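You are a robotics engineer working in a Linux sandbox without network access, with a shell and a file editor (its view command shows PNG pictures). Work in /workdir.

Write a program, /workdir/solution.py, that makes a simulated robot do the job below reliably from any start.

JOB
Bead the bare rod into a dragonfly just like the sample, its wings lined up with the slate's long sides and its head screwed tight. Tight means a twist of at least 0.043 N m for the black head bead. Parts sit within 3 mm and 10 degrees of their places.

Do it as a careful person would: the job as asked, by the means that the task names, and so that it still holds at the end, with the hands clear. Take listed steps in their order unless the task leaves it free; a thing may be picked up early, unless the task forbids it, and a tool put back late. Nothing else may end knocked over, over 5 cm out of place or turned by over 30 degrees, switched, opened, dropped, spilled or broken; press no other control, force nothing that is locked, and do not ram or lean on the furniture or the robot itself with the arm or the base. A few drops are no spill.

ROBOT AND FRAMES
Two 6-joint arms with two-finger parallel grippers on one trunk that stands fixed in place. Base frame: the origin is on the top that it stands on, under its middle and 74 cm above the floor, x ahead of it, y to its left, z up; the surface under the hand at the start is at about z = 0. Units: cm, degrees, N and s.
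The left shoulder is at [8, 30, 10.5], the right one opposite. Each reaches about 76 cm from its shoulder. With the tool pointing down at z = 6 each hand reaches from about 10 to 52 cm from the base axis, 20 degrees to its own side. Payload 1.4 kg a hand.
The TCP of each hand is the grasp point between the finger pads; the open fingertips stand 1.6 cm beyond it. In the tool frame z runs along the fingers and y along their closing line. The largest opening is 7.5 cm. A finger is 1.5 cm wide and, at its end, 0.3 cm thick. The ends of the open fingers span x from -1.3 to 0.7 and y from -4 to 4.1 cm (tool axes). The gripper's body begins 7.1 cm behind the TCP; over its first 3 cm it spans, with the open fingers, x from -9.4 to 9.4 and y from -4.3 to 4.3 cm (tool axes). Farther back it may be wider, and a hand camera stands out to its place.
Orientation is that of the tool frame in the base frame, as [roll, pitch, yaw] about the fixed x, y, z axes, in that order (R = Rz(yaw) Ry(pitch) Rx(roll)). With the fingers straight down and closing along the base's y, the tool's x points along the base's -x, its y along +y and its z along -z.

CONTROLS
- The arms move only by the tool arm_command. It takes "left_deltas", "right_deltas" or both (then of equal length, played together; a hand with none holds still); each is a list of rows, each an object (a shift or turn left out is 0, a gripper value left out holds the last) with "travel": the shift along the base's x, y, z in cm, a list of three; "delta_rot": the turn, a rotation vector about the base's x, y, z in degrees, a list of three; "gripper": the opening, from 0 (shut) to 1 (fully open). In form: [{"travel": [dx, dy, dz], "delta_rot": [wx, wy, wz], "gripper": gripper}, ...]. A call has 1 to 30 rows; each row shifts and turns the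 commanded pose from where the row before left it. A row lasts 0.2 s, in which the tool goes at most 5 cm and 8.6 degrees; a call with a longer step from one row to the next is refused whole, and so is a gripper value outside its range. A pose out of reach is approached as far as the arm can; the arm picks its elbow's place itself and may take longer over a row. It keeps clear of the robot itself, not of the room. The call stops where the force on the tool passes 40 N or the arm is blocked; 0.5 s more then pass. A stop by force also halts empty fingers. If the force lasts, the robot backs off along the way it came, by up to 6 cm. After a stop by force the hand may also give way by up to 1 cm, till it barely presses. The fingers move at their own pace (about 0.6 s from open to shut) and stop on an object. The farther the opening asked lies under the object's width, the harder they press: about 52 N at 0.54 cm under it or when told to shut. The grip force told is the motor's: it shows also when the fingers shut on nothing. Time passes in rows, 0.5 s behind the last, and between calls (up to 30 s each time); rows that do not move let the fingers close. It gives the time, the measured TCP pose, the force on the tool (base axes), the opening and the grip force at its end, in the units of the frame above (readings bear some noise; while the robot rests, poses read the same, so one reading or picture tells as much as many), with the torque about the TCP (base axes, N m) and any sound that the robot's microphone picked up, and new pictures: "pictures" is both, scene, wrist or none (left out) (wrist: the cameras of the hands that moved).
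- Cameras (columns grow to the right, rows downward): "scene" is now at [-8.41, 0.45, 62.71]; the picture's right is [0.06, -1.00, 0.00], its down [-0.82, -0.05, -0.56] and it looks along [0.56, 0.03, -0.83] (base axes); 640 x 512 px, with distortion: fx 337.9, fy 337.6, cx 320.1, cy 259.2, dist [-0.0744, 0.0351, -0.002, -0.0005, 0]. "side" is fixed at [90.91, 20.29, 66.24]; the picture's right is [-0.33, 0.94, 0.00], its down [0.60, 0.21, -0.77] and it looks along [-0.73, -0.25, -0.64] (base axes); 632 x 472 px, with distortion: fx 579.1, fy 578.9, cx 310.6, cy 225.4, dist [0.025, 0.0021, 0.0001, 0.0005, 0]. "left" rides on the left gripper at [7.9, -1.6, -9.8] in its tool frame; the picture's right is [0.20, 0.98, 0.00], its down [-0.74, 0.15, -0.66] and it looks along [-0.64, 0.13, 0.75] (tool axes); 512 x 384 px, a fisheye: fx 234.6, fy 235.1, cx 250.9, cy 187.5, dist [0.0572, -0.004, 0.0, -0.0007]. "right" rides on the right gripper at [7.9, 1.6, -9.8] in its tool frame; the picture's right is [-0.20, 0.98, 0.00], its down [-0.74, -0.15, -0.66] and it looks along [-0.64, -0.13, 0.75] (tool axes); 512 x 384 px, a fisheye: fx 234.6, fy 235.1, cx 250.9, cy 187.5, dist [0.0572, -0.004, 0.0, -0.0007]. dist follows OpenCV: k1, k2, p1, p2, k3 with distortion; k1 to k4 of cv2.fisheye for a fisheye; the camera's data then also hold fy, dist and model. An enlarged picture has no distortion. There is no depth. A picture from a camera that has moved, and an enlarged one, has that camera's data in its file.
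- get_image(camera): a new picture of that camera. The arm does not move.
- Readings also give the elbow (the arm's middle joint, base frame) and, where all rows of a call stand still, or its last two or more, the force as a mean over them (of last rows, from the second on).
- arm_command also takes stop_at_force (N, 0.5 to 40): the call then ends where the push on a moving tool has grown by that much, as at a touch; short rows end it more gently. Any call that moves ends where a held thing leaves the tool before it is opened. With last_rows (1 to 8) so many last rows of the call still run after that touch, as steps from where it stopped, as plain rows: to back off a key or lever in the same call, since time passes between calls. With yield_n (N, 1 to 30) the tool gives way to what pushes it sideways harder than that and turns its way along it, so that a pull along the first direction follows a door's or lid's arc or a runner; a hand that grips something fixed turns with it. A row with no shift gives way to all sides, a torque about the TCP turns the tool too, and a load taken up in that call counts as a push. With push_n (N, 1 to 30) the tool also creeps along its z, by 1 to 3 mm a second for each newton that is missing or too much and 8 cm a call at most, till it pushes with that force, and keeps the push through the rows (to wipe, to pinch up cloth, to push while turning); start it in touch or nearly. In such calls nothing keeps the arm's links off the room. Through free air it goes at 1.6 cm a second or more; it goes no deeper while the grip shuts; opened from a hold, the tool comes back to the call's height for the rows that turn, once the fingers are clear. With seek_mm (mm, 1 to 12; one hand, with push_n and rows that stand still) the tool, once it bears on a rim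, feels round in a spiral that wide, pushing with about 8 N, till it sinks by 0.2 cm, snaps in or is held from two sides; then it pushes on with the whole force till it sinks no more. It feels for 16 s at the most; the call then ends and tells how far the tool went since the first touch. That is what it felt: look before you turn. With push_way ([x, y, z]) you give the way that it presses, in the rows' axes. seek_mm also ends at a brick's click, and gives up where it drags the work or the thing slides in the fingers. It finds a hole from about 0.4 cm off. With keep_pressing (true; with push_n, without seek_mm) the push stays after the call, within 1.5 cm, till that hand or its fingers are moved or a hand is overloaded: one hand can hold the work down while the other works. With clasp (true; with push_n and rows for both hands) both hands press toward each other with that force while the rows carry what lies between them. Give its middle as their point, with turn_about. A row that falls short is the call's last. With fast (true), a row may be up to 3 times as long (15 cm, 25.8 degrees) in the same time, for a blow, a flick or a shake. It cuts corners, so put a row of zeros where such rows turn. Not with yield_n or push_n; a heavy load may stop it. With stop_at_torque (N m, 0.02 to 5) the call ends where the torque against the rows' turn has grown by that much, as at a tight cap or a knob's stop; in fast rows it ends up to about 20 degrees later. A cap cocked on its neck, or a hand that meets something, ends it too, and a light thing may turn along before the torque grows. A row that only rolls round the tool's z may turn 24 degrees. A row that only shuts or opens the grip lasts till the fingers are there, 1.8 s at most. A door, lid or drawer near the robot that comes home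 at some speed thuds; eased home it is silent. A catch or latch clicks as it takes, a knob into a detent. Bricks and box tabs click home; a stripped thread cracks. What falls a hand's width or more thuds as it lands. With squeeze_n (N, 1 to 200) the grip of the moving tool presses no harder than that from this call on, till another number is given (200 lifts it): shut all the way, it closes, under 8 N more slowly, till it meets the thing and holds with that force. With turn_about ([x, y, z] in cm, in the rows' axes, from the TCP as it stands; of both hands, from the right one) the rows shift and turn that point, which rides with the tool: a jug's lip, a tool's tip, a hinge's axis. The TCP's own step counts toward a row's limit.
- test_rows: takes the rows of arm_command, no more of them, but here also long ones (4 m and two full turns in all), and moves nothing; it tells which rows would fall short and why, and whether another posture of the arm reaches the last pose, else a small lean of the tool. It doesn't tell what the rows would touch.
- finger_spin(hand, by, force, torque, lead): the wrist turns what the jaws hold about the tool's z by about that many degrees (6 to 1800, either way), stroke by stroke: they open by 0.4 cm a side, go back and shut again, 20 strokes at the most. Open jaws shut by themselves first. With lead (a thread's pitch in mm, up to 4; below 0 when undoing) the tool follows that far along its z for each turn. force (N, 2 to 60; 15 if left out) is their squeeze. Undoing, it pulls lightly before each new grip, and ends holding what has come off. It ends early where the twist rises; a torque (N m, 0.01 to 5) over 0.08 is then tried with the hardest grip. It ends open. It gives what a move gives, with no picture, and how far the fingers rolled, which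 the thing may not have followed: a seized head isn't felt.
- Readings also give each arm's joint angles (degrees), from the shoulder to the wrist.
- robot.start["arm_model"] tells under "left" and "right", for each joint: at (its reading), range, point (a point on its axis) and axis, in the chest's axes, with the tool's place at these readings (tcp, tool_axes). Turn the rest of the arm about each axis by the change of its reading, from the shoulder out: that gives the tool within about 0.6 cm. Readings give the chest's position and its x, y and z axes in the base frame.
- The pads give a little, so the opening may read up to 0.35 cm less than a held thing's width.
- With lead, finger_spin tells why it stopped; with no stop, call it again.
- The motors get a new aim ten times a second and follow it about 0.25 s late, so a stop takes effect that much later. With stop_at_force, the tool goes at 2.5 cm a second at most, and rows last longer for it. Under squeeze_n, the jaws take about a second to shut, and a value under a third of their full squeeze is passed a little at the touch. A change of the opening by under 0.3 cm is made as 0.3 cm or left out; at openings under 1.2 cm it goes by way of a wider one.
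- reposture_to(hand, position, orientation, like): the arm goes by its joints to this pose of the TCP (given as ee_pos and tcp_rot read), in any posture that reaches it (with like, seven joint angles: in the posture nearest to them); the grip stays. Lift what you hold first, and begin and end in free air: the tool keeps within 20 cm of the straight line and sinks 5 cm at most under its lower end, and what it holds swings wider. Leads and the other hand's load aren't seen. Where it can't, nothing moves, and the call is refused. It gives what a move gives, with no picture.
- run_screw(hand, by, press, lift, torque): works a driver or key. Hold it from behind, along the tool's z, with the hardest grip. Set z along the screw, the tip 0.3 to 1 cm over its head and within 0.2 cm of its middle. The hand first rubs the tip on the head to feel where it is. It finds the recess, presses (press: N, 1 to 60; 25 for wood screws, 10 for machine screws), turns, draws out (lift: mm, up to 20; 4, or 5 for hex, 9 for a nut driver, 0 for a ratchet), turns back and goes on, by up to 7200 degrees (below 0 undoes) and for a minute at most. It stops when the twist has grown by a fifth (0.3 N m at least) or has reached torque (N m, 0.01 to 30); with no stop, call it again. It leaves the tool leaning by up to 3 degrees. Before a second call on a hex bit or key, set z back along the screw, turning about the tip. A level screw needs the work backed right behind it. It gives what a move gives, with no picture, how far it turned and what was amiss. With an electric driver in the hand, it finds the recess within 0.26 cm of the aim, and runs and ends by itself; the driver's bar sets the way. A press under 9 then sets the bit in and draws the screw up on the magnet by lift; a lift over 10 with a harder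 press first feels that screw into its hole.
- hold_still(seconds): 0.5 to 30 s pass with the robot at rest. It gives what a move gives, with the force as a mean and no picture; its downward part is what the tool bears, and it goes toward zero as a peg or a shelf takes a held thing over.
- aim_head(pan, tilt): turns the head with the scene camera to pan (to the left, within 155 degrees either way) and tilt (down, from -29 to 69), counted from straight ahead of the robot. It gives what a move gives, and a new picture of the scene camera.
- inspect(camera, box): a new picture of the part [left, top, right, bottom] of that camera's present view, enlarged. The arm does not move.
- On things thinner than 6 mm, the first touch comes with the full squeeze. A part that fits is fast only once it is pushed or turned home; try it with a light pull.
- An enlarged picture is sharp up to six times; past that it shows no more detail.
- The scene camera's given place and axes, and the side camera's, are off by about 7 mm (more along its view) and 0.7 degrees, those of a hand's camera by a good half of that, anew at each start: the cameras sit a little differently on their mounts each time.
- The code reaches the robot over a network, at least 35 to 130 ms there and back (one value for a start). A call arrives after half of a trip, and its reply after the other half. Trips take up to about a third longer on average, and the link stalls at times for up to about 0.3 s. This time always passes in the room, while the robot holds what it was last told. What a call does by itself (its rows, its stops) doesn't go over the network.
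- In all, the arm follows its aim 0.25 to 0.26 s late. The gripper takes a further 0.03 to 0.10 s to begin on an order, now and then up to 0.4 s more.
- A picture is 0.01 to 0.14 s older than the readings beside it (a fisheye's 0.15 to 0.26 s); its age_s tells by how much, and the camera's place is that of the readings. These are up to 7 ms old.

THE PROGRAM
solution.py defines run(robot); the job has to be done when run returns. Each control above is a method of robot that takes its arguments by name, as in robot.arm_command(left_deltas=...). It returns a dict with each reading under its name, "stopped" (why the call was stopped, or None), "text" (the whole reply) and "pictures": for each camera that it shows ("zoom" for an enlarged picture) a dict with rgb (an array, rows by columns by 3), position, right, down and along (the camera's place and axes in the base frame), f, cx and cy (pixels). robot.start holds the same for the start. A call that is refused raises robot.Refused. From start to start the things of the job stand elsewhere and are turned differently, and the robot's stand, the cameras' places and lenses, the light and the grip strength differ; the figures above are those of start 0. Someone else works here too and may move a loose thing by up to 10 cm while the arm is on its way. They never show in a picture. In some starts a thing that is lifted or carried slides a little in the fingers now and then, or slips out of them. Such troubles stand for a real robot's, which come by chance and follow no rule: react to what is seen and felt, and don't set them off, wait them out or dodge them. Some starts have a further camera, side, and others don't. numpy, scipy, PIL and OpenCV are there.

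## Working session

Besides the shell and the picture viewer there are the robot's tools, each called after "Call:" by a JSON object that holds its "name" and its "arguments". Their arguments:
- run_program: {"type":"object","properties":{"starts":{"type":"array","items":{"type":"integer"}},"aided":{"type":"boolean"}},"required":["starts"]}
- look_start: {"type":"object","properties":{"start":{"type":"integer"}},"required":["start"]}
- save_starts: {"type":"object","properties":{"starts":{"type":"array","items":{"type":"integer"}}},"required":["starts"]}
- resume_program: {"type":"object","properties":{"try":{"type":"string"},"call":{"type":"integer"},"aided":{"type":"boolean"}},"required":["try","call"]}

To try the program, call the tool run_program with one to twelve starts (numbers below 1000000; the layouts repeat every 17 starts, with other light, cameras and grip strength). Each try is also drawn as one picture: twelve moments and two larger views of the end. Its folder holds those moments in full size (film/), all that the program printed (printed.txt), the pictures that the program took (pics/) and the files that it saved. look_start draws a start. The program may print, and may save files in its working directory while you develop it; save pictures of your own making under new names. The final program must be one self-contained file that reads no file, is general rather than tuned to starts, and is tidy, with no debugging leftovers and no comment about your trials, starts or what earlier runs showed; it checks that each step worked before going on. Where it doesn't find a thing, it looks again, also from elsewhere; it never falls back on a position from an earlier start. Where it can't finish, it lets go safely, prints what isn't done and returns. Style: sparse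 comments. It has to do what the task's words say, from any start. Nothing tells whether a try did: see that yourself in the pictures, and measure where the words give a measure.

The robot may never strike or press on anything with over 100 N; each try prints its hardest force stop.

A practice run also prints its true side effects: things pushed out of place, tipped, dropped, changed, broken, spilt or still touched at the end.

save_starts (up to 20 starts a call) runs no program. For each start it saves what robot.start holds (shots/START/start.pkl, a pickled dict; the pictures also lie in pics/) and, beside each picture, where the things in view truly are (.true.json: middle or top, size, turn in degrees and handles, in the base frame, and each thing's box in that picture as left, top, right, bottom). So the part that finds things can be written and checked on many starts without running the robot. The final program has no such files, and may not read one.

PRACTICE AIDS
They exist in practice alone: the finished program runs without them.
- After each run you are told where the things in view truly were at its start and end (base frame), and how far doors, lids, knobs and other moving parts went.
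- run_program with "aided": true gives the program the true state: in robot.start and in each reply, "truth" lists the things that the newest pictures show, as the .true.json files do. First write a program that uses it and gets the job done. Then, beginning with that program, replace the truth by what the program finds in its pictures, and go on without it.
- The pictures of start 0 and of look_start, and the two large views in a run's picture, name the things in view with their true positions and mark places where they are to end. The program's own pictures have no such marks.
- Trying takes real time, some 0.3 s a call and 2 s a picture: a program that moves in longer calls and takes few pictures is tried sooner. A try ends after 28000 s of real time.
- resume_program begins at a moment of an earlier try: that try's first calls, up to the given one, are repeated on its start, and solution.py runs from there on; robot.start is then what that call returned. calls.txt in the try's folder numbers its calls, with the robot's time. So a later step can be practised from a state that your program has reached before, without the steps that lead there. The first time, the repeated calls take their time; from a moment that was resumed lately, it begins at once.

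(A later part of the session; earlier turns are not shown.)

```bash
cd /workdir && wc -l src/*.py && cat src/c_arm.py src/e_room.py
```

```text
   144 src/a_geom.py
   428 src/b_vision.py
   260 src/c_arm.py
   207 src/d_survey.py
   108 src/e_room.py
   139 src/f_bench.py
   266 src/g_grasp.py
    95 src/g_slide.py
   192 src/h_thread.py
   199 src/i_finish.py
   121 src/j_run.py
  2159 total
# ---------------------------------------------------------------- one arm

FULL_OPENING = 7.5
CORNER = np.array([0.7, 0, 1.6])  # the fingertips' lowest edge when the tool leans forward
FINGER_OUTLINE = np.array([[-0.7, 0, 0], [0, 0, 0], [0, 0.11, 0], [0, 0.16, 0.06], [0, 0.24, 0.07], [0, 0.31, 0.02],
                           [0, 0.36, -0.12]])
STICTION = np.array([0.42, 1.3, 0.72, 0.9, 0.72, 0.7])  # how far a joint's command has to lead it
ROCKING = np.outer(np.repeat(np.linspace(1.4, 0.8, 9) * (-1) ** np.arange(9), 2), STICTION * [1, -1, 1, 1, 1, 1])
STRETCHED_ELBOW = 50  # under this angle the elbow strays from its aim, and would creep on if the aim followed it
ERROR_SPREADS = np.array([1, 1, 1.2, 2, 2, 2, 1.2, 0.9, 0.5])


class Setback(Exception):
    """A step didn't work; it takes a fresh look before going on."""


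class Arm:
    def __init__(self, robot, name):
        self.robot, self.name, self.side = robot, name, 1 if name == 'left' else -1
        start = robot.start
        chest = Pose(np.array(start['chest position']), np.array(start['chest axes']).T)
        self.chain = self.nominal = Chain(start['arm_model'][name], chest)
        self.sightings, self.errors = [], np.zeros(9)
        self.read(start)
        self.aim, self.aim_doubt = self.q.copy(), np.full(6, 0.3)  # where the last command would rest, friction apart
        self.lens = View(start['pictures'][name])
        self.mount = self.told.inverse() @ self.lens.pose
        self.load = None  # the part in the jaws, posed in the tool's frame
        self.rod_offset = np.zeros(3)  # from where the head camera saw the rod to where this hand sees it
        self.watching = False

    def read(self, reply):
        def value(key):
            return np.array(reply[f'{self.name}_{key}'])

        self.told = Pose(value('ee_pos'), Rotation.from_euler('xyz', value('tcp_rot'), degrees=True).as_matrix())
        self.q = value('joint angles')[Chain.USED]
        self.width = float(value('width'))

    @property
    def tool(self):
        return self.chain.pose(self.q) @ self.nominal.pose(self.q).inverse() @ self.told

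    def solve(self, poses, seed=None):
        return self.chain.solve(poses, seed)

    def nearest(self, goal, point=CORNER, seed=None):
        """The posture for the goal; at a joint's end, the point gets there with the tool turned a little."""
        for _ in range(4):
            (seed,), (ok,) = self.solve([goal], seed)
            if ok:
                break
            R = self.chain.pose(seed).R
            goal = Pose(goal.out(point) - R @ point, R)
        return seed

    def slack(self, q):
        return np.minimum(q - self.chain.low, self.chain.high - q).min(-1)

    def bearing_of(self, point):
        return bearing(point - self.chain.base)

    def distance_of(self, point):
        return norm((point - self.chain.base)[..., :2], axis=-1)

    def learn(self, seen, known, spots=(5 * Z, -5 * Z), depth_weight=1.0):
        """Fits the arm's errors to all that its camera has seen of things whose poses are known."""
        self.sightings += [(self.q, self.tool.into(seen.out(spot)), known.out(spot), [depth_weight]) for spot in spots]
        q, local, places, weights = map(np.array, zip(*self.sightings))
        sights = unit(local - self.mount.p)

        def misfit(errors):
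            p, R, _, _ = self.nominal.adjusted(errors).forward(q)
            misses = np.einsum('nij,ni->nj', R, places - p) - local
            misses -= sights * np.sum(misses * sights, 1, keepdims=True) * (1 - weights)
            return np.r_[misses.ravel() / 0.25, errors / ERROR_SPREADS]

        self.errors = least_squares(misfit, self.errors, loss='soft_l1', f_scale=1.5).x
        self.chain = self.nominal.adjusted(self.errors)

    def play(self, postures, opening=None, **options):
        """Commands the postures, one to a row."""
        postures = np.array(postures)
        for first in range(0, len(postures), 30):
            part = postures[first:first + 30]
            p, R, _, _ = self.nominal.forward(np.vstack([self.aim, part]))
            turns = turn_of(R[1:] @ R[:-1].transpose(0, 2, 1))
            rows = [{'travel': a.tolist(), 'delta_rot': b.tolist()} for a, b in zip(np.diff(p, axis=0), turns)]
            if opening is not None:
                rows[0]['gripper'] = float(np.clip(opening / FULL_OPENING, 0, 1))
            reply = self.robot.arm_command(**{f'{self.name}_deltas': rows}, **options)
            self.read(reply)
            stopped = reply['stopped'] or ''.join(line for line in reply['text'].splitlines() if 'out of reach' in line)
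            self.aim_doubt += 1 if stopped else 0.005 + (0.01 * norm(part[-1] - self.aim)) ** 2
            self.aim = self.q.copy() if stopped else part[-1]
            if stopped:
                raise Setback(f'the {self.name} arm was held up: {stopped}')

    def follow(self, path, speed=3.5, opening=None):
        """Goes through the postures at speed (cm a row), leading each joint by its friction."""
        path = np.vstack([self.q, path])
        fine = np.vstack([np.linspace(a, b, 12, endpoint=False) for a, b in zip(path, path[1:])] + [path[-1:]])
        p, R, _, _ = self.chain.forward(fine)
        turns = norm(turn_of(R[1:] @ R[:-1].transpose(0, 2, 1)), axis=1)
        clock = np.r_[0, np.cumsum(np.maximum(norm(np.diff(p, axis=0), axis=1) / speed, turns / 5) + 1e-6)]
        count = int(np.ceil(clock[-1])) + 2
        pace = np.minimum(1, np.minimum(np.arange(count) + 1, count - np.arange(count)) / 3)
        ticks = np.cumsum(pace) / pace.sum() * clock[-1]
        rows = np.stack([np.interp(ticks, clock, column) for column in fine.T], 1)
        way = np.clip(np.diff(np.vstack([self.q, rows]), axis=0) / pace[:, None] * pace.sum() / 0.4, -1, 1)
        led = rows + way * STICTION
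        self.play(self.short_steps([*led, led[-1], led[-1], rows[-1]]), opening)
        self.correct_aim(0.5, np.abs(way[-1]) == 1)

    def correct_aim(self, scatter, moved=True):
        """Commands are relative, so where the joints come to rest shows how the true aim differs."""
        gain = moved * self.aim_doubt / (self.aim_doubt + scatter ** 2)
        self.aim = self.aim + gain * np.clip(self.q - self.aim, -3, 3)
        self.aim_doubt *= 1 - gain

    def short_steps(self, postures):
        p, R, _, _ = self.nominal.forward(np.vstack([self.aim, postures]))
        sizes = np.maximum(norm(np.diff(p, axis=0), axis=1) / 4.7,
                           norm(turn_of(R[1:] @ R[:-1].transpose(0, 2, 1)), axis=1) / 8.2)
        return np.vstack([np.linspace(a, b, int(size) + 2)[1:]
                          for a, b, size in zip([self.aim, *postures], postures, sizes)])

    def glide(self, goal, speed=1.5):
        """Goes in a straight line, as far as the arm reaches."""
        start = self.tool
        twist = turn_of(goal.R @ start.R.T)
        shares = np.linspace(0, 1, int(norm(goal.p - start.p) / 2 + norm(twist) / 8) + 2)[1:]
        poses = [Pose(start.p + s * (goal.p - start.p), turn(s * twist) @ start.R) for s in shares]
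        self.follow(self.solve(poses, self.q)[0], speed)

    def settle(self, goal, across, height, tries, point=CORNER):
        """Rocks the joints about their goal, less and less, so that friction can't hold them off it."""
        q = self.nearest(goal, point, self.q)
        for _ in range(tries):
            miss = goal.out(point) - self.tool.out(point)
            if norm(miss[:2]) < across and abs(miss[2]) < height and np.abs(q - self.q).max() < 2:
                break
            lag = np.outer(np.clip(0.85 - np.arange(len(ROCKING)) / 7, 0, 1), self.q - q)
            self.play(self.short_steps([*(q + lag + ROCKING), q]))
            self.correct_aim(0.2)

    def shoulder_sweep(self, point):
        """How a point of the tool shifts for one degree of the shoulder."""
        _, _, joints, axes = self.chain.forward(self.q)
        return np.radians(np.cross(axes[0, 1], self.tool.out(point) - joints[0, 1]))

    def rise(self, point=CORNER):
        """How a point of the tool shifts while the shoulder lifts it by 1 cm."""
        sweep = self.shoulder_sweep(point)
        return sweep / sweep[2]

    def raised(self, pose, height, point=CORNER):
        """The pose from which the shoulder alone lowers the point by that height into the given one."""
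        _, _, joints, axes = self.chain.forward(self.q)
        return pose.turned(turn(axes[0, 1] * height / self.shoulder_sweep(point)[2]), joints[0, 1])

    def sink(self, depth, boost=0):
        """Lowers the hand by the shoulder alone, which keeps it from straying sideways."""
        change = np.eye(6)[1] * -depth / self.shoulder_sweep(CORNER)[2]
        goal = self.q + change
        if self.q[2] < STRETCHED_ELBOW:
            goal[2:4] = self.aim[2:4]
        led = goal + np.sign(change) * STICTION * (1 + boost)
        self.play(self.short_steps([led, led, led, goal]))

    def sink_to(self, height):
        """Brings the fingertips to that height without rocking them."""
        boost, overshoot = -0.15, np.interp(self.distance_of(self.tool.p), [22, 45], [0.25, 0])
        for attempt in range(6):
            depth = self.tool.out(CORNER)[2] - height
            if abs(depth) < 0.12 + 0.02 * attempt or boost > 0.4:
                break
            self.sink(depth - overshoot * (depth > 0.55), boost)
            boost += 0.15 * np.sign((self.tool.out(CORNER)[2] - height) * depth)

    def press_down(self, force):
        self.play([self.aim] * 12, push_n=force, push_way=[0, 0, -1], keep_pressing=True)
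        self.aim_doubt += 4

    def grip(self, opening, squeeze=200):
        self.play([self.aim] * 2, opening, squeeze_n=squeeze)

    def back_off(self):
        """Takes a load straight up, and empty fingers back off what they were at."""
        if not self.load and 0.6 < self.width < 3:
            self.grip(self.width + 1.6)
        self.glide(self.tool.shifted(3 * Z if self.load else 1.5 * Z - 3 * self.tool.R[:, 2]))

    def look(self, point, zoom=6):
        self.lens.pose = self.tool @ self.mount
        return enlarge(self.robot, self.name, self.lens, point, np.array([512, 512]) / zoom)

    def cover(self, middle, camera):
        """Tells which points, given from the middle of a thing in the jaws, the fingers hide from the camera."""
        tool, half = self.tool, self.width / 2
        eye = tool.into(camera)

        def hidden(offsets):
            points = middle + offsets @ tool.R
            # between closed fingers the top is in deep shade
            covered = (offsets[:, 2] > 0.3) & (norm(offsets, axis=1) < 1.4) & (half < 1.25)
            for y in (-half - 0.4, -half, half, half + 0.4):
                share = (y - points[:, 1]) / (eye[1] - points[:, 1] + 1e-9)
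                x, _, z = (points + share[:, None] * (eye - points) - CORNER).T
                covered |= (share > 0) & (x < 0.1) & (z < 0.1) & (x > 1.1 * z - 1.3)
            return covered

        return hidden

    def calibrate(self):
        """Finds the camera's place on the hand from the two fingertips."""
        tips, found = [CORNER + side * self.width / 2 * Y for side in (-1, 1)], []
        for tip in tips:
            view = self.look(self.tool.out(tip))
            view.pose = self.mount
            found.append((view, find_fingertip(view, tip)))
        if any(pixel is None for _, pixel in found):
            return False

        def moved(x):
            return Pose(self.mount.p + x[:3], turn(x[3:]) @ self.mount.R)

        def misfit(x):
            for view, _ in found:
                view.pose = moved(x)
            return np.concatenate([view.pixels(tip) - pixel for tip, (view, pixel) in zip(tips, found)] + [x / 0.4])

        x = least_squares(misfit, np.zeros(6)).x
        if norm(x[:3]) > 2.3 or norm(x[3:]) > 2.5:
            return False
        self.mount = moved(x)
        return True


def enlarge(robot, camera, lens, point, size):
    size = np.minimum(size, lens.size)
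    middle = np.clip(lens.pixels(point), size / 2, lens.size - size / 2)
    box = np.r_[middle - size / 2, middle + size / 2].round().astype(int).tolist()
    return View(robot.inspect(camera=camera, box=box)['pictures']['zoom'], lens.pose)


def find_fingertip(view, tip):
    """The pixel where the pad's edge meets the end of the dark finger."""
    side = np.sign(tip[1])
    corners = view.pixels(tip + FINGER_OUTLINE * [1, side, 1])
    value, origin = view.hsv[..., 2] * 70, view.pixels(tip)
    gx, gy = cv2.Sobel(value, -1, 1, 0) / 8, cv2.Sobel(value, -1, 0, 1) / 8
    grid = np.dstack(np.meshgrid(*[np.arange(-180, 181)] * 2))
    votes = []
    for a, b in zip(corners, corners[1:]):
        normal = side * unit(b - a)[::-1] * [1, -1]
        rise = strength(np.maximum(gx * normal[0] + gy * normal[1], 0)).astype(np.float32)
        votes += [sample(rise, grid + pixel) for pixel in np.linspace(a, b, int(norm(b - a) ** 0.6) + 2)[1:-1]]
    votes = np.mean(votes, 0)
    return origin + grid.reshape(-1, 2)[votes.argmax()] if votes.max() > 0.3 else None
# ---------------------------------------------------------------- keeping clear of things

FINGER_BALLS = np.array([(x, 0, z, r)
                         for z, r in ((1.45, 0.16), (0.95, 0.24), (0.3, 0.35), (-0.7, 0.52), (-2.1, 0.78), (-4, 1.1))
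                         for x in np.linspace(0.7 - r, 1.18 * z - 2.4 + 1.5 * r, 3)])
HAND_BALLS = np.array([(x, y, -7.5, 2.2) for x in (-1.3, -4.4, -7.5) for y in (-2.2, 0, 2.2)]
                      + [(-4.4, 0, z, 3.2) for z in (-11.5, -14.5, -17.5, -20.5)]
                      + [(-8, 0, -16.6, 2.6), (1, 0, -12.5, 1), (3.5, 0, -12, 1), (6, 0, -11.5, 1)])
LINK_RADIUS, SHOULDER_RADIUS = 3.8, 4.5
ARM_GAP = 1.8  # the room that the robot itself wants between its arms
TABLE = Part(Shape('table', block([300, 300, 20]), None), Pose(-10 * Z, np.eye(3)))
FIXTURES = [*(Part(Shape('trunk', lathe([(r, 0), (r, top)]), None), Pose(0 * Z, np.eye(3)))
              for r, top in ((5.5, 9), (3.6, 75))),
            *(Part(Shape('wall', block([20, 300, 200]), None), Pose((room + 10) * heading(way), turn(Z * way)))
              for way, room in ((90, 45.3), (-90, 45.3), (180, 25)))]


def finger_balls(opening):
    aside = np.outer(opening / 2 + FINGER_BALLS[:, 3], [0, 1, 0, 0])
    return np.vstack([FINGER_BALLS + aside, FINGER_BALLS - aside])


def body(arm, q, opening, load=None):
    """Middles and radii of balls that cover the arm in each posture; those of the fingers come first."""
    balls = [finger_balls(opening), HAND_BALLS, [(8.9, -1.8 * arm.side, -11, 1.7)]]
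    if load:
        spots = [0 * Z] + [blade.points.mean(0) * k for blade in load.shape.blades for k in (0.5, 1, 1.55)]
        balls.append(np.c_[load.pose.out(spots), np.full(len(spots), 1.1)])
    balls = np.vstack(balls)
    p, R, joints, axes = arm.chain.forward(q)
    shoulder, elbow, wrist = joints.transpose(1, 0, 2)[1:4]
    crook = elbow + 0.15 * (wrist - elbow) + 0.2 * np.cross(wrist - elbow, axes[:, 2])
    links = np.concatenate([np.linspace(shoulder, elbow, 7, axis=1)[:, 1:-1], np.linspace(crook, wrist, 6, axis=1),
                            np.linspace(elbow - 5.2 * axes[:, 2], elbow + 5.2 * axes[:, 2], 3, axis=1)], 1)
    middles = np.concatenate([p[:, None] + balls[:, :3] @ R.transpose(0, 2, 1), links], 1)
    return middles, np.r_[balls[:, 3], np.full(links.shape[1], LINK_RADIUS)]


def distance_to(parts, points, cap=9.0):
    """From each point to the nearest of the parts."""
    flat = np.reshape(points, (-1, 3))
    nearest = np.full(len(flat), cap)
    for part in parts:
        for solid in (part.shape, *part.shape.blades):
            low, high = solid.points.min(0), solid.points.max(0)
            rounding = solid.radius if solid is part.shape and len(solid.points) > 8 else 0
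            corners = part.pose.out(block(high - low) + (high + low) / 2)
            near = np.flatnonzero(flat[:, 2] < corners[:, 2].max() + cap)
            near = near[np.abs(flat[near, 1] - corners[:, 1].mean()) < np.ptp(corners[:, 1]) / 2 + cap]
            x, y, z = (np.abs(part.pose.into(flat[near]) - (high + low) / 2) - (high - low) / 2).T
            aside = outside(x + rounding, y + rounding) - rounding
            nearest[near] = np.minimum(nearest[near], outside(aside, z))
    return nearest.reshape(np.shape(points)[:-1])


def outside(a, b):
    return np.hypot(np.maximum(a, 0), np.maximum(b, 0)) + np.minimum(np.maximum(a, b), 0)


def off_edge(board, points):
    return np.abs(outside(*past_edges(board, points).T))


def clearance(arm, q, opening, parts, load=None, other=None):
    """The room around the arm in each posture; other is a second arm with its posture."""
    middles, radii = body(arm, q, opening, load)
    to_shoulder = norm(middles - arm.chain.forward(q)[2][:, 1:2], axis=2) - SHOULDER_RADIUS
    room = (np.minimum(distance_to(parts, middles), np.where(radii < LINK_RADIUS, to_shoulder, 99)) - radii).min(1)
    if other:
        theirs, their_radii = body(*other, other[0].width)
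        gaps = cdist(middles.reshape(-1, 3), theirs[0]) - their_radii - ARM_GAP
        room = np.minimum(room, (gaps.min(1).reshape(len(room), -1) - radii).min(1))
    return room


def find_path(arm, goal, room_at, margin, rng):
    """Postures that lead to the goal with the margin kept, except close to both ends."""
    ends = np.array([arm.q, goal])
    end_room, vias = np.minimum(room_at(ends), margin) - 0.15, []
    for q in ends:
        pose = arm.chain.pose(q)
        back = unit((arm.chain.base - pose.p) * [1, 1, 0])
        vias += [pose.shifted(Z * up + back * out) for up in (0.5, 5, 10, 16, 23) for out in (0, 5, 12)]
    ways = [arm.bearing_of(arm.chain.pose(q).p) for q in ends]
    for way, reach, z, tilt in rng.uniform([min(ways) - 20, 22, 10, 30], [max(ways) + 20, 58, 34, 70], (60, 4)):
        vias.append(Pose(arm.chain.base * [1, 1, 0] + reach * heading(way) + Z * z, attitude(way, tilt)))
    vias = arm.chain.solve(vias)[0]
    nodes = np.vstack([ends, vias[room_at(vias) > min(margin, end_room.min() + 0.5)]])
    places = arm.chain.forward(nodes)[0]
    lengths = cdist(places, places) + 0.2 * cdist(nodes, nodes) + 3
    checked = set()
    for _ in range(250):
        _, came_from = dijkstra(lengths, indices=1, return_predecessors=True)
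        if came_from[0] < 0:
            break
        path = [0]
        while path[-1] != 1:
            path.append(came_from[path[-1]])
        for a, b in sorted(set(zip(path, path[1:])) - checked):
            q = np.linspace(nodes[a], nodes[b], int(lengths[a, b] / 1.5))
            needed = np.minimum(margin, (end_room + 0.12 * cdist(arm.chain.forward(q)[0], places[:2])).min(1))
            if np.any(room_at(q) < needed):
                lengths[a, b] = lengths[b, a] = 0
                break
            checked.add((a, b))
        else:
            return nodes[path[1:]]
    return None
```

```bash
cd /workdir && cat src/a_geom.py src/f_bench.py src/j_run.py
```

```text
"""Threads beads and wings on the bare rod as on the sample, and screws the head on."""
from copy import copy
from dataclasses import dataclass
from itertools import product

import cv2
import numpy as np
from scipy.optimize import least_squares
from scipy.sparse.csgraph import dijkstra
from scipy.spatial.distance import cdist
from scipy.spatial.transform import Rotation

# ---------------------------------------------------------------- geometry (cm, degrees)

X, Y, Z = np.eye(3)
norm = np.linalg.norm


def unit(v):
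    v = np.asarray(v, float)
    return v / (norm(v, axis=-1, keepdims=True) + 1e-12)


def turn(vector):
    return Rotation.from_rotvec(vector, degrees=True).as_matrix()


def turn_of(matrix):
    return Rotation.from_matrix(matrix).as_rotvec(degrees=True)


def turn_between(a, b):
    return turn(unit(np.cross(a, b)) * angle(a, b))


def angle(a, b):
    return np.degrees(np.arccos(np.clip(np.sum(unit(a) * unit(b), -1), -1, 1)))


def bearing(v):
    return np.degrees(np.arctan2(v[1], v[0]))


def heading(degrees):
    return np.array([np.cos(np.radians(degrees)), np.sin(np.radians(degrees)), 0])


def wrap(degrees, period=360):
    return (degrees + period / 2) % period - period / 2


def attitude(azimuth, tilt, roll=0):
    """Tool axes for fingers that lean forward by tilt, toward azimuth."""
    return turn(Z * azimuth) @ turn(-Y * tilt) @ np.diag([-1., 1, -1]) @ turn(Z * roll)


@dataclass
class Pose:
    p: np.ndarray
    R: np.ndarray

    def __matmul__(self, other):
        return Pose(self.out(other.p), self.R @ other.R)

    def out(self, points):
        return np.asarray(points) @ self.R.T + self.p

    def into(self, points):
        return (np.asarray(points) - self.p) @ self.R

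    def inverse(self):
        return Pose(-self.p @ self.R, self.R.T)

    def shifted(self, by):
        return Pose(self.p + by, self.R)

    def turned(self, R, about):
        return Pose(about + R @ (self.p - about), R @ self.R)


def damped_step(Jt, error):
    step = np.degrees(np.linalg.solve(Jt @ Jt.transpose(0, 2, 1) + 0.2 * np.eye(6), Jt @ error[..., None]))[..., 0]
    return step * 20 / np.maximum(20, np.abs(step).max(1, keepdims=True))


class Chain:
    """Kinematics of one arm, for many postures at once."""
    USED = [0, 1, 3, 4, 5, 6]

    def __init__(self, model, chest):
        self.at = np.array(model['at'])[self.USED]
        self.low, self.high = np.array(model['range'], float)[self.USED].T + [[3], [-3]]
        self.low[2] = 22
        self.points = chest.out(np.array(model['point'])[self.USED])
        self.axes = unit(np.array(model['axis'])[self.USED]) @ chest.R.T
        self.skews = np.array([np.cross(np.eye(3), a) for a in self.axes])
        self.tool = chest @ Pose(np.array(model['tcp']), turn(turn_of(np.array(model['tool_axes']).T)))
        self.base = self.points[0]

    def adjusted(self, errors):
        """The chain with offsets on its six joints and on its place."""
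        chain, shift = copy(self), errors[6:]
        chain.at, chain.points, chain.tool = self.at - errors[:6], self.points + shift, self.tool.shifted(shift)
        return chain

    def forward(self, q):
        """Tool places, tool axes, joint places and joint axes."""
        a = np.radians(np.atleast_2d(q) - self.at)[:, :, None, None]
        steps = np.eye(3) + np.sin(a) * self.skews + (1 - np.cos(a)) * (self.skews @ self.skews)
        R, t = np.tile(np.eye(3), (len(a), 1, 1)), np.zeros((len(a), 3))
        joints, axes = [], []
        for i in range(6):
            joints.append(R @ self.points[i] + t)
            axes.append(R @ self.axes[i])
            R = R @ steps[:, i]
            t = joints[-1] - R @ self.points[i]
        return R @ self.tool.p + t, R @ self.tool.R, np.stack(joints, 1), np.stack(axes, 1)

    def pose(self, q):
        p, R, _, _ = self.forward(q)
        return Pose(p[0], R[0])

    def solve(self, poses, seed=None, tolerance=0.05):
        """Joint angles for each pose, and whether they reach it. At a joint's end, place counts for more than turn."""
        goal_p, goal_R = np.array([g.p for g in poses]), np.array([g.R for g in poses])
        q = np.zeros((len(poses), 6)) + ([0, 35, 75, 40, 90, 0] if seed is None else seed)
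        if seed is None:
            wrists = goal_p + goal_R @ self.tool.into(self.points[5]) - self.base
            q[:, 0] = self.at[0] + self.axes[0, 2] * bearing(wrists.T)
        left, busy = np.zeros(len(q)), np.arange(len(q))
        for _ in range(30):
            p, R, joints, axes = self.forward(q[busy])
            error = np.hstack([goal_p[busy] - p, 20 * np.radians(turn_of(goal_R[busy] @ R.transpose(0, 2, 1)))])
            left[busy] = norm(error, axis=1)
            Jt = np.concatenate([np.cross(axes, p[:, None] - joints), 20 * axes], 2)
            stuck = np.where(damped_step(Jt, error) < 0, q[busy] <= self.low, q[busy] >= self.high)
            weights = np.where(stuck.any(1, keepdims=True), [1, 1, 1, 0.2, 0.2, 0.2], 1)
            step = damped_step(Jt * ~stuck[..., None] * weights[:, None], error * weights)
            q[busy] = np.clip(q[busy] + step, self.low, self.high)
            busy = busy[np.abs(step).max(1) > 0.005]
            if not len(busy):
                break
        return q, left < tolerance

# ---------------------------------------------------------------- both arms at the table


def full_name(shape):
    return 'black head bead' if shape is HEAD else f'{shape.name} {"wings" if shape.blades else "bead"}'


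class Bench:
    """Knows where things are, and moves the arms among them."""

    def __init__(self, robot):
        self.robot, self.rng = robot, np.random.default_rng(0)
        self.arms = [Arm(robot, 'left'), Arm(robot, 'right')]
        self.lens = self.board = self.stand = self.sample = None
        self.order, self.done, self.parts, self.pegs = [], 0, [], []
        self.readings = []  # of the sample
        self.tried = None  # the place in the order of the last part that was brought to the rod
        self.turned, self.tight = 0, False  # of the head
        self.whim = 0  # how much chance goes into choices, so that what failed is tried in another way

    def other(self, arm):
        return self.arms[arm is self.arms[0]]

    def progress(self):
        return self.done, self.turned // 360, self.tight

    def tip(self, arm):
        return self.stand.p + Z * ROD_LENGTH + arm.rod_offset

    def stack(self, arm=None):
        """All the parts in their places on the rod, as that hand or the head camera sees it."""
        return stacked(self.stand.shifted(arm.rod_offset if arm else 0), self.order)

    def floors(self):
        return [TABLE, Part(BOARD, self.board)]

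    def stands(self):
        """Both slates with their rods, and what is on them."""
        things = stacked(self.sample, self.order or self.readings[0][0])
        things += self.stack()[:self.done]
        for slate in (self.stand, self.sample):
            things += [Part(SLATE, slate), Part(rod_shape(ROD_LENGTH), slate.shifted(Z * ROD_LENGTH))]
        return things

    def things(self, but=None):
        return FIXTURES + self.stands() + self.pegs + [part for part in self.parts if part is not but]

    def travel(self, arm, goal, opening=None, make_way=True, berth=2.5):
        other, things = self.other(arm), self.floors() + self.things()

        def room_at(q):
            return clearance(arm, q, max(arm.width, opening or 0), things, arm.load, (other, other.q))

        blocked = make_way and clearance(arm, goal, arm.width, [], arm.load, (other, other.q))[0] < berth
        for margin in () if blocked else (3, 2) if make_way else (3, 2, 1):
            path = find_path(arm, goal, room_at, margin, self.rng)
            if path is not None:
                arm.watching, arm.rod_offset = False, np.zeros(3)
                arm.follow(path, 2.5 if arm.load else 3.5, opening=opening)
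                return
        if not make_way:
            raise Setback(f'the {arm.name} arm has no free way')
        self.park(other)
        self.travel(arm, goal, opening, make_way=False)

    def park(self, arm):
        goal = arm.chain.solve([Pose(arm.chain.base + [16, 3 * arm.side, 18], attitude(10 * arm.side, 50))])[0][0]
        if self.stand is None:
            arm.follow([goal])
        elif np.abs(goal - arm.q).max() > 4:
            self.travel(arm, goal, make_way=False)

    def park_both(self):
        for arm in sorted(self.arms, key=lambda a: -a.tool.p[2]):
            self.park(arm)

    def survey(self):
        """Finds everything anew with the head camera."""
        self.park_both()
        for pan, tilt in ((0, 56), (14, 52), (-14, 60)):
            lens = View(self.robot.aim_head(pan=pan, tilt=tilt)['pictures']['scene'])
            view = mosaic(self.robot, lens, 31)
            board = find_board(view)
            slates = find_slates(view, board) if board else []
            if len(slates) == 2:
                break
        else:
            raise Setback('the board with its two slates was not found')
        lens.pose = view.pose
        self.lens, self.board, (self.stand, self.sample) = lens, board, slates
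        if not self.order:
            self.readings.append(read_stack(view, self.sample))
        loose = [shape for shape in SHAPES.values() if not (shape.blades and shape in self.order[:self.done])]
        self.parts = find_parts(view, board, self.stands(), loose)
        self.pegs = find_pegs(view, board, self.parts)

    def look_at_stand(self):
        """An enlarged picture of the stand, whose pose is found anew in it."""
        self.park_both()
        middle = self.stand.p + Z * ROD_LENGTH / 2
        view = enlarge(self.robot, 'scene', self.lens, middle, np.array([25, 21]) * self.lens.scale_at(middle))
        pose, score = fit_slate(view, search(view, SLATE, self.stand, 2, count=1)[0])
        if score < 0.25:
            raise Setback('the stand is not where it was')
        self.stand = pose
        return view

    def move_to_see(self, point, skip=0):
        """Brings a hand's camera to a free place that faces the point, and gives that arm."""
        options = []
        for arm in self.arms:
            ways = [(arm.bearing_of(point) + swing, tilt, distance)
                    for swing in (0, -25, 25) for tilt in (15, 25, 5) for distance in (22, 28)]
            poses = [Pose(point, attitude(way, tilt)) @ Pose(distance * unit([0.2, 0, -1]), np.eye(3))
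                     for way, tilt, distance in ways]
            q, ok = arm.solve([pose.shifted(-pose.R @ arm.mount.p) for pose in poses])
            ok &= clearance(arm, q, FULL_OPENING, self.floors() + self.things()) > 2.5
            options += [(k + abs(arm.distance_of(point) - 45), arm, q[k]) for k in np.flatnonzero(ok)]
        if len(options) <= skip:
            return None
        _, arm, goal = sorted(options, key=lambda option: option[0])[skip]
        self.travel(arm, goal, FULL_OPENING)
        return arm

    def search_by_hand(self, shape):
        """Looks where the head camera doesn't see: behind the stands first, then all over the table."""
        spots = [slate.p * [1, 1, 0] + k * unit((slate.p - self.lens.pose.p) * [1, 1, 0])
                 for k in (13, 7) for slate in (self.sample, self.stand)]
        spots += [np.array([x, y, 0.]) for x in (30, 48, 66, 14) for y in (-36, -18, 0, 18, 36)]
        for spot in spots:
            arm = self.move_to_see(spot)
            if arm:
                found = find_parts(arm.look(spot, 2), self.board, self.stands(), rivals(shape))
                found = [part for part in found if part.shape is shape and part.score > 0.55
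                         and distance_to(self.things(), part.pose.p) > 0.3]
                if found:
                    self.parts.append(Part(shape, found[0].pose, surveyed=False))
                    return
        raise Setback(f'no {full_name(shape)} was found')
# ---------------------------------------------------------------- the job


def get_acquainted(bench):
    """Each hand learns its errors from the bare rod, and has its say on what the sample is made of."""
    def vote(order):
        lacking = sum(max(0, order.count(s) - sum(part.shape is s for part in bench.parts)) for s in SHAPES.values())
        return sum(fit for other, fit in bench.readings if other == order) * 0.6 ** lacking

    for arm in bench.arms:
        watch(bench, arm)
        if not find_tip(bench, arm):
            raise Setback('the rod is not where it was')
        view = arm.look(bench.sample.p + Z * ROD_LENGTH / 2, 2)
        bench.readings.append(read_stack(view, Pose(locate(view, SLATE, bench.sample, 2, 1, 3)[0].p, bench.sample.R)))
    orders = [order for order, _ in bench.readings if all(order.count(s) == 1 for s in order if s.blades)]
    if not orders or max(map(vote, orders)) < 0.12:
        raise Setback('the sample could not be read')
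    bench.order = max(orders, key=vote)


def fetch(bench, shape):
    """Picks such a part up, and gives the arm that holds it."""
    if not any(part.shape is shape for part in bench.parts):
        bench.search_by_hand(shape)
    for _ in range(4):
        parts = sorted((part for part in bench.parts if part.shape is shape), key=lambda part: -part.score)
        grasps = [choose_grasp(bench, part) for part in parts[:bench.order[bench.done:].count(shape)]]
        if not any(grasps):
            raise Setback(f'no hand can reach the {full_name(shape)}')
        grasp = max(filter(None, grasps), key=lambda g: g.cost)
        if pick(bench, grasp):
            return grasp.arm
    raise Setback(f'the lie of the {full_name(shape)} is not clear')


def add_part(bench):
    shape = bench.order[bench.done]
    for _ in range(5):
        arm = next((arm for arm in bench.arms if arm.load), None) or fetch(bench, shape)
        choice = handling_cost(arm, shape, arm.load.pose.R, bench.stand, 5) < 7 and choose_yaw(bench, arm)
        if choice:
            break
        set_down(bench, arm)
    else:
        raise Setback(f'the {full_name(shape)} could not be stood up')
    bench.tried = bench.done
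    thread(bench, arm, *choice)
    if shape is HEAD:
        start_thread(bench, arm)
    let_go(arm)
    if not is_threaded(bench, bench.other(arm)):
        raise Setback(f'the {full_name(shape)} did not go on the rod')
    bench.done += 1


def free_hands(bench, keep_wings=False):
    """Takes the hands off the work and has them put down what they hold. Wings topple easily, so they may be kept."""
    for arm in bench.arms if bench.stand else ():
        if arm.width < 0.6:
            arm.load = None
        if clearance(arm, arm.q, arm.width, bench.floors() + bench.stands(), arm.load)[0] < 1.5:
            arm.back_off()
    for arm in bench.arms:
        if arm.load:
            look_at_load(arm)
            bench.tried = None
            if not (keep_wings and arm.load.shape.blades):
                set_down(bench, arm)


def work(bench):
    free_hands(bench, keep_wings=bench.whim < 1.2)
    bench.survey()
    if not bench.order:
        get_acquainted(bench)
    elif bench.tried == bench.done and is_threaded(bench, bench.arms[0]):
        bench.done += 1
    if not any(arm.load for arm in bench.arms):
        gather(bench)
    while bench.done < len(bench.order):
        if bench.done and bench.order[bench.done - 1].blades and not any(arm.load for arm in bench.arms):
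            line_up_wings(bench)
        add_part(bench)
        bench.whim = 0
    if not bench.tight:
        screw_tight(bench)
    line_up_wings(bench)


def left_undone(bench):
    if not bench.order:
        return 'nothing is threaded'
    if bench.done < len(bench.order):
        return 'the rod lacks the ' + ', '.join(map(full_name, bench.order[bench.done:]))
    return 'the wings are not lined up' if bench.tight else 'the head is not screwed tight'


def succeeds(bench, step):
    try:
        step(bench)
    except Exception as trouble:  # a refused call or a fit that goes astray calls for a fresh look as well
        print(f'Setback: {trouble}.')
        return False
    return True


def run(robot):
    bench, failures = Bench(robot), []
    for arm in bench.arms:
        arm.calibrate()
    while len(failures) < 20 and failures.count(bench.progress()) < 5:
        bench.whim = 0.5 * sum(done == bench.done for done, *_ in failures)
        if succeeds(bench, work):
            print('The dragonfly is finished.')
            return
        failures.append(bench.progress())
    for _ in range(3):
        if succeeds(bench, free_hands) and succeeds(bench, Bench.park_both):
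            break
    print(f'Not done: {left_undone(bench)}.')
```

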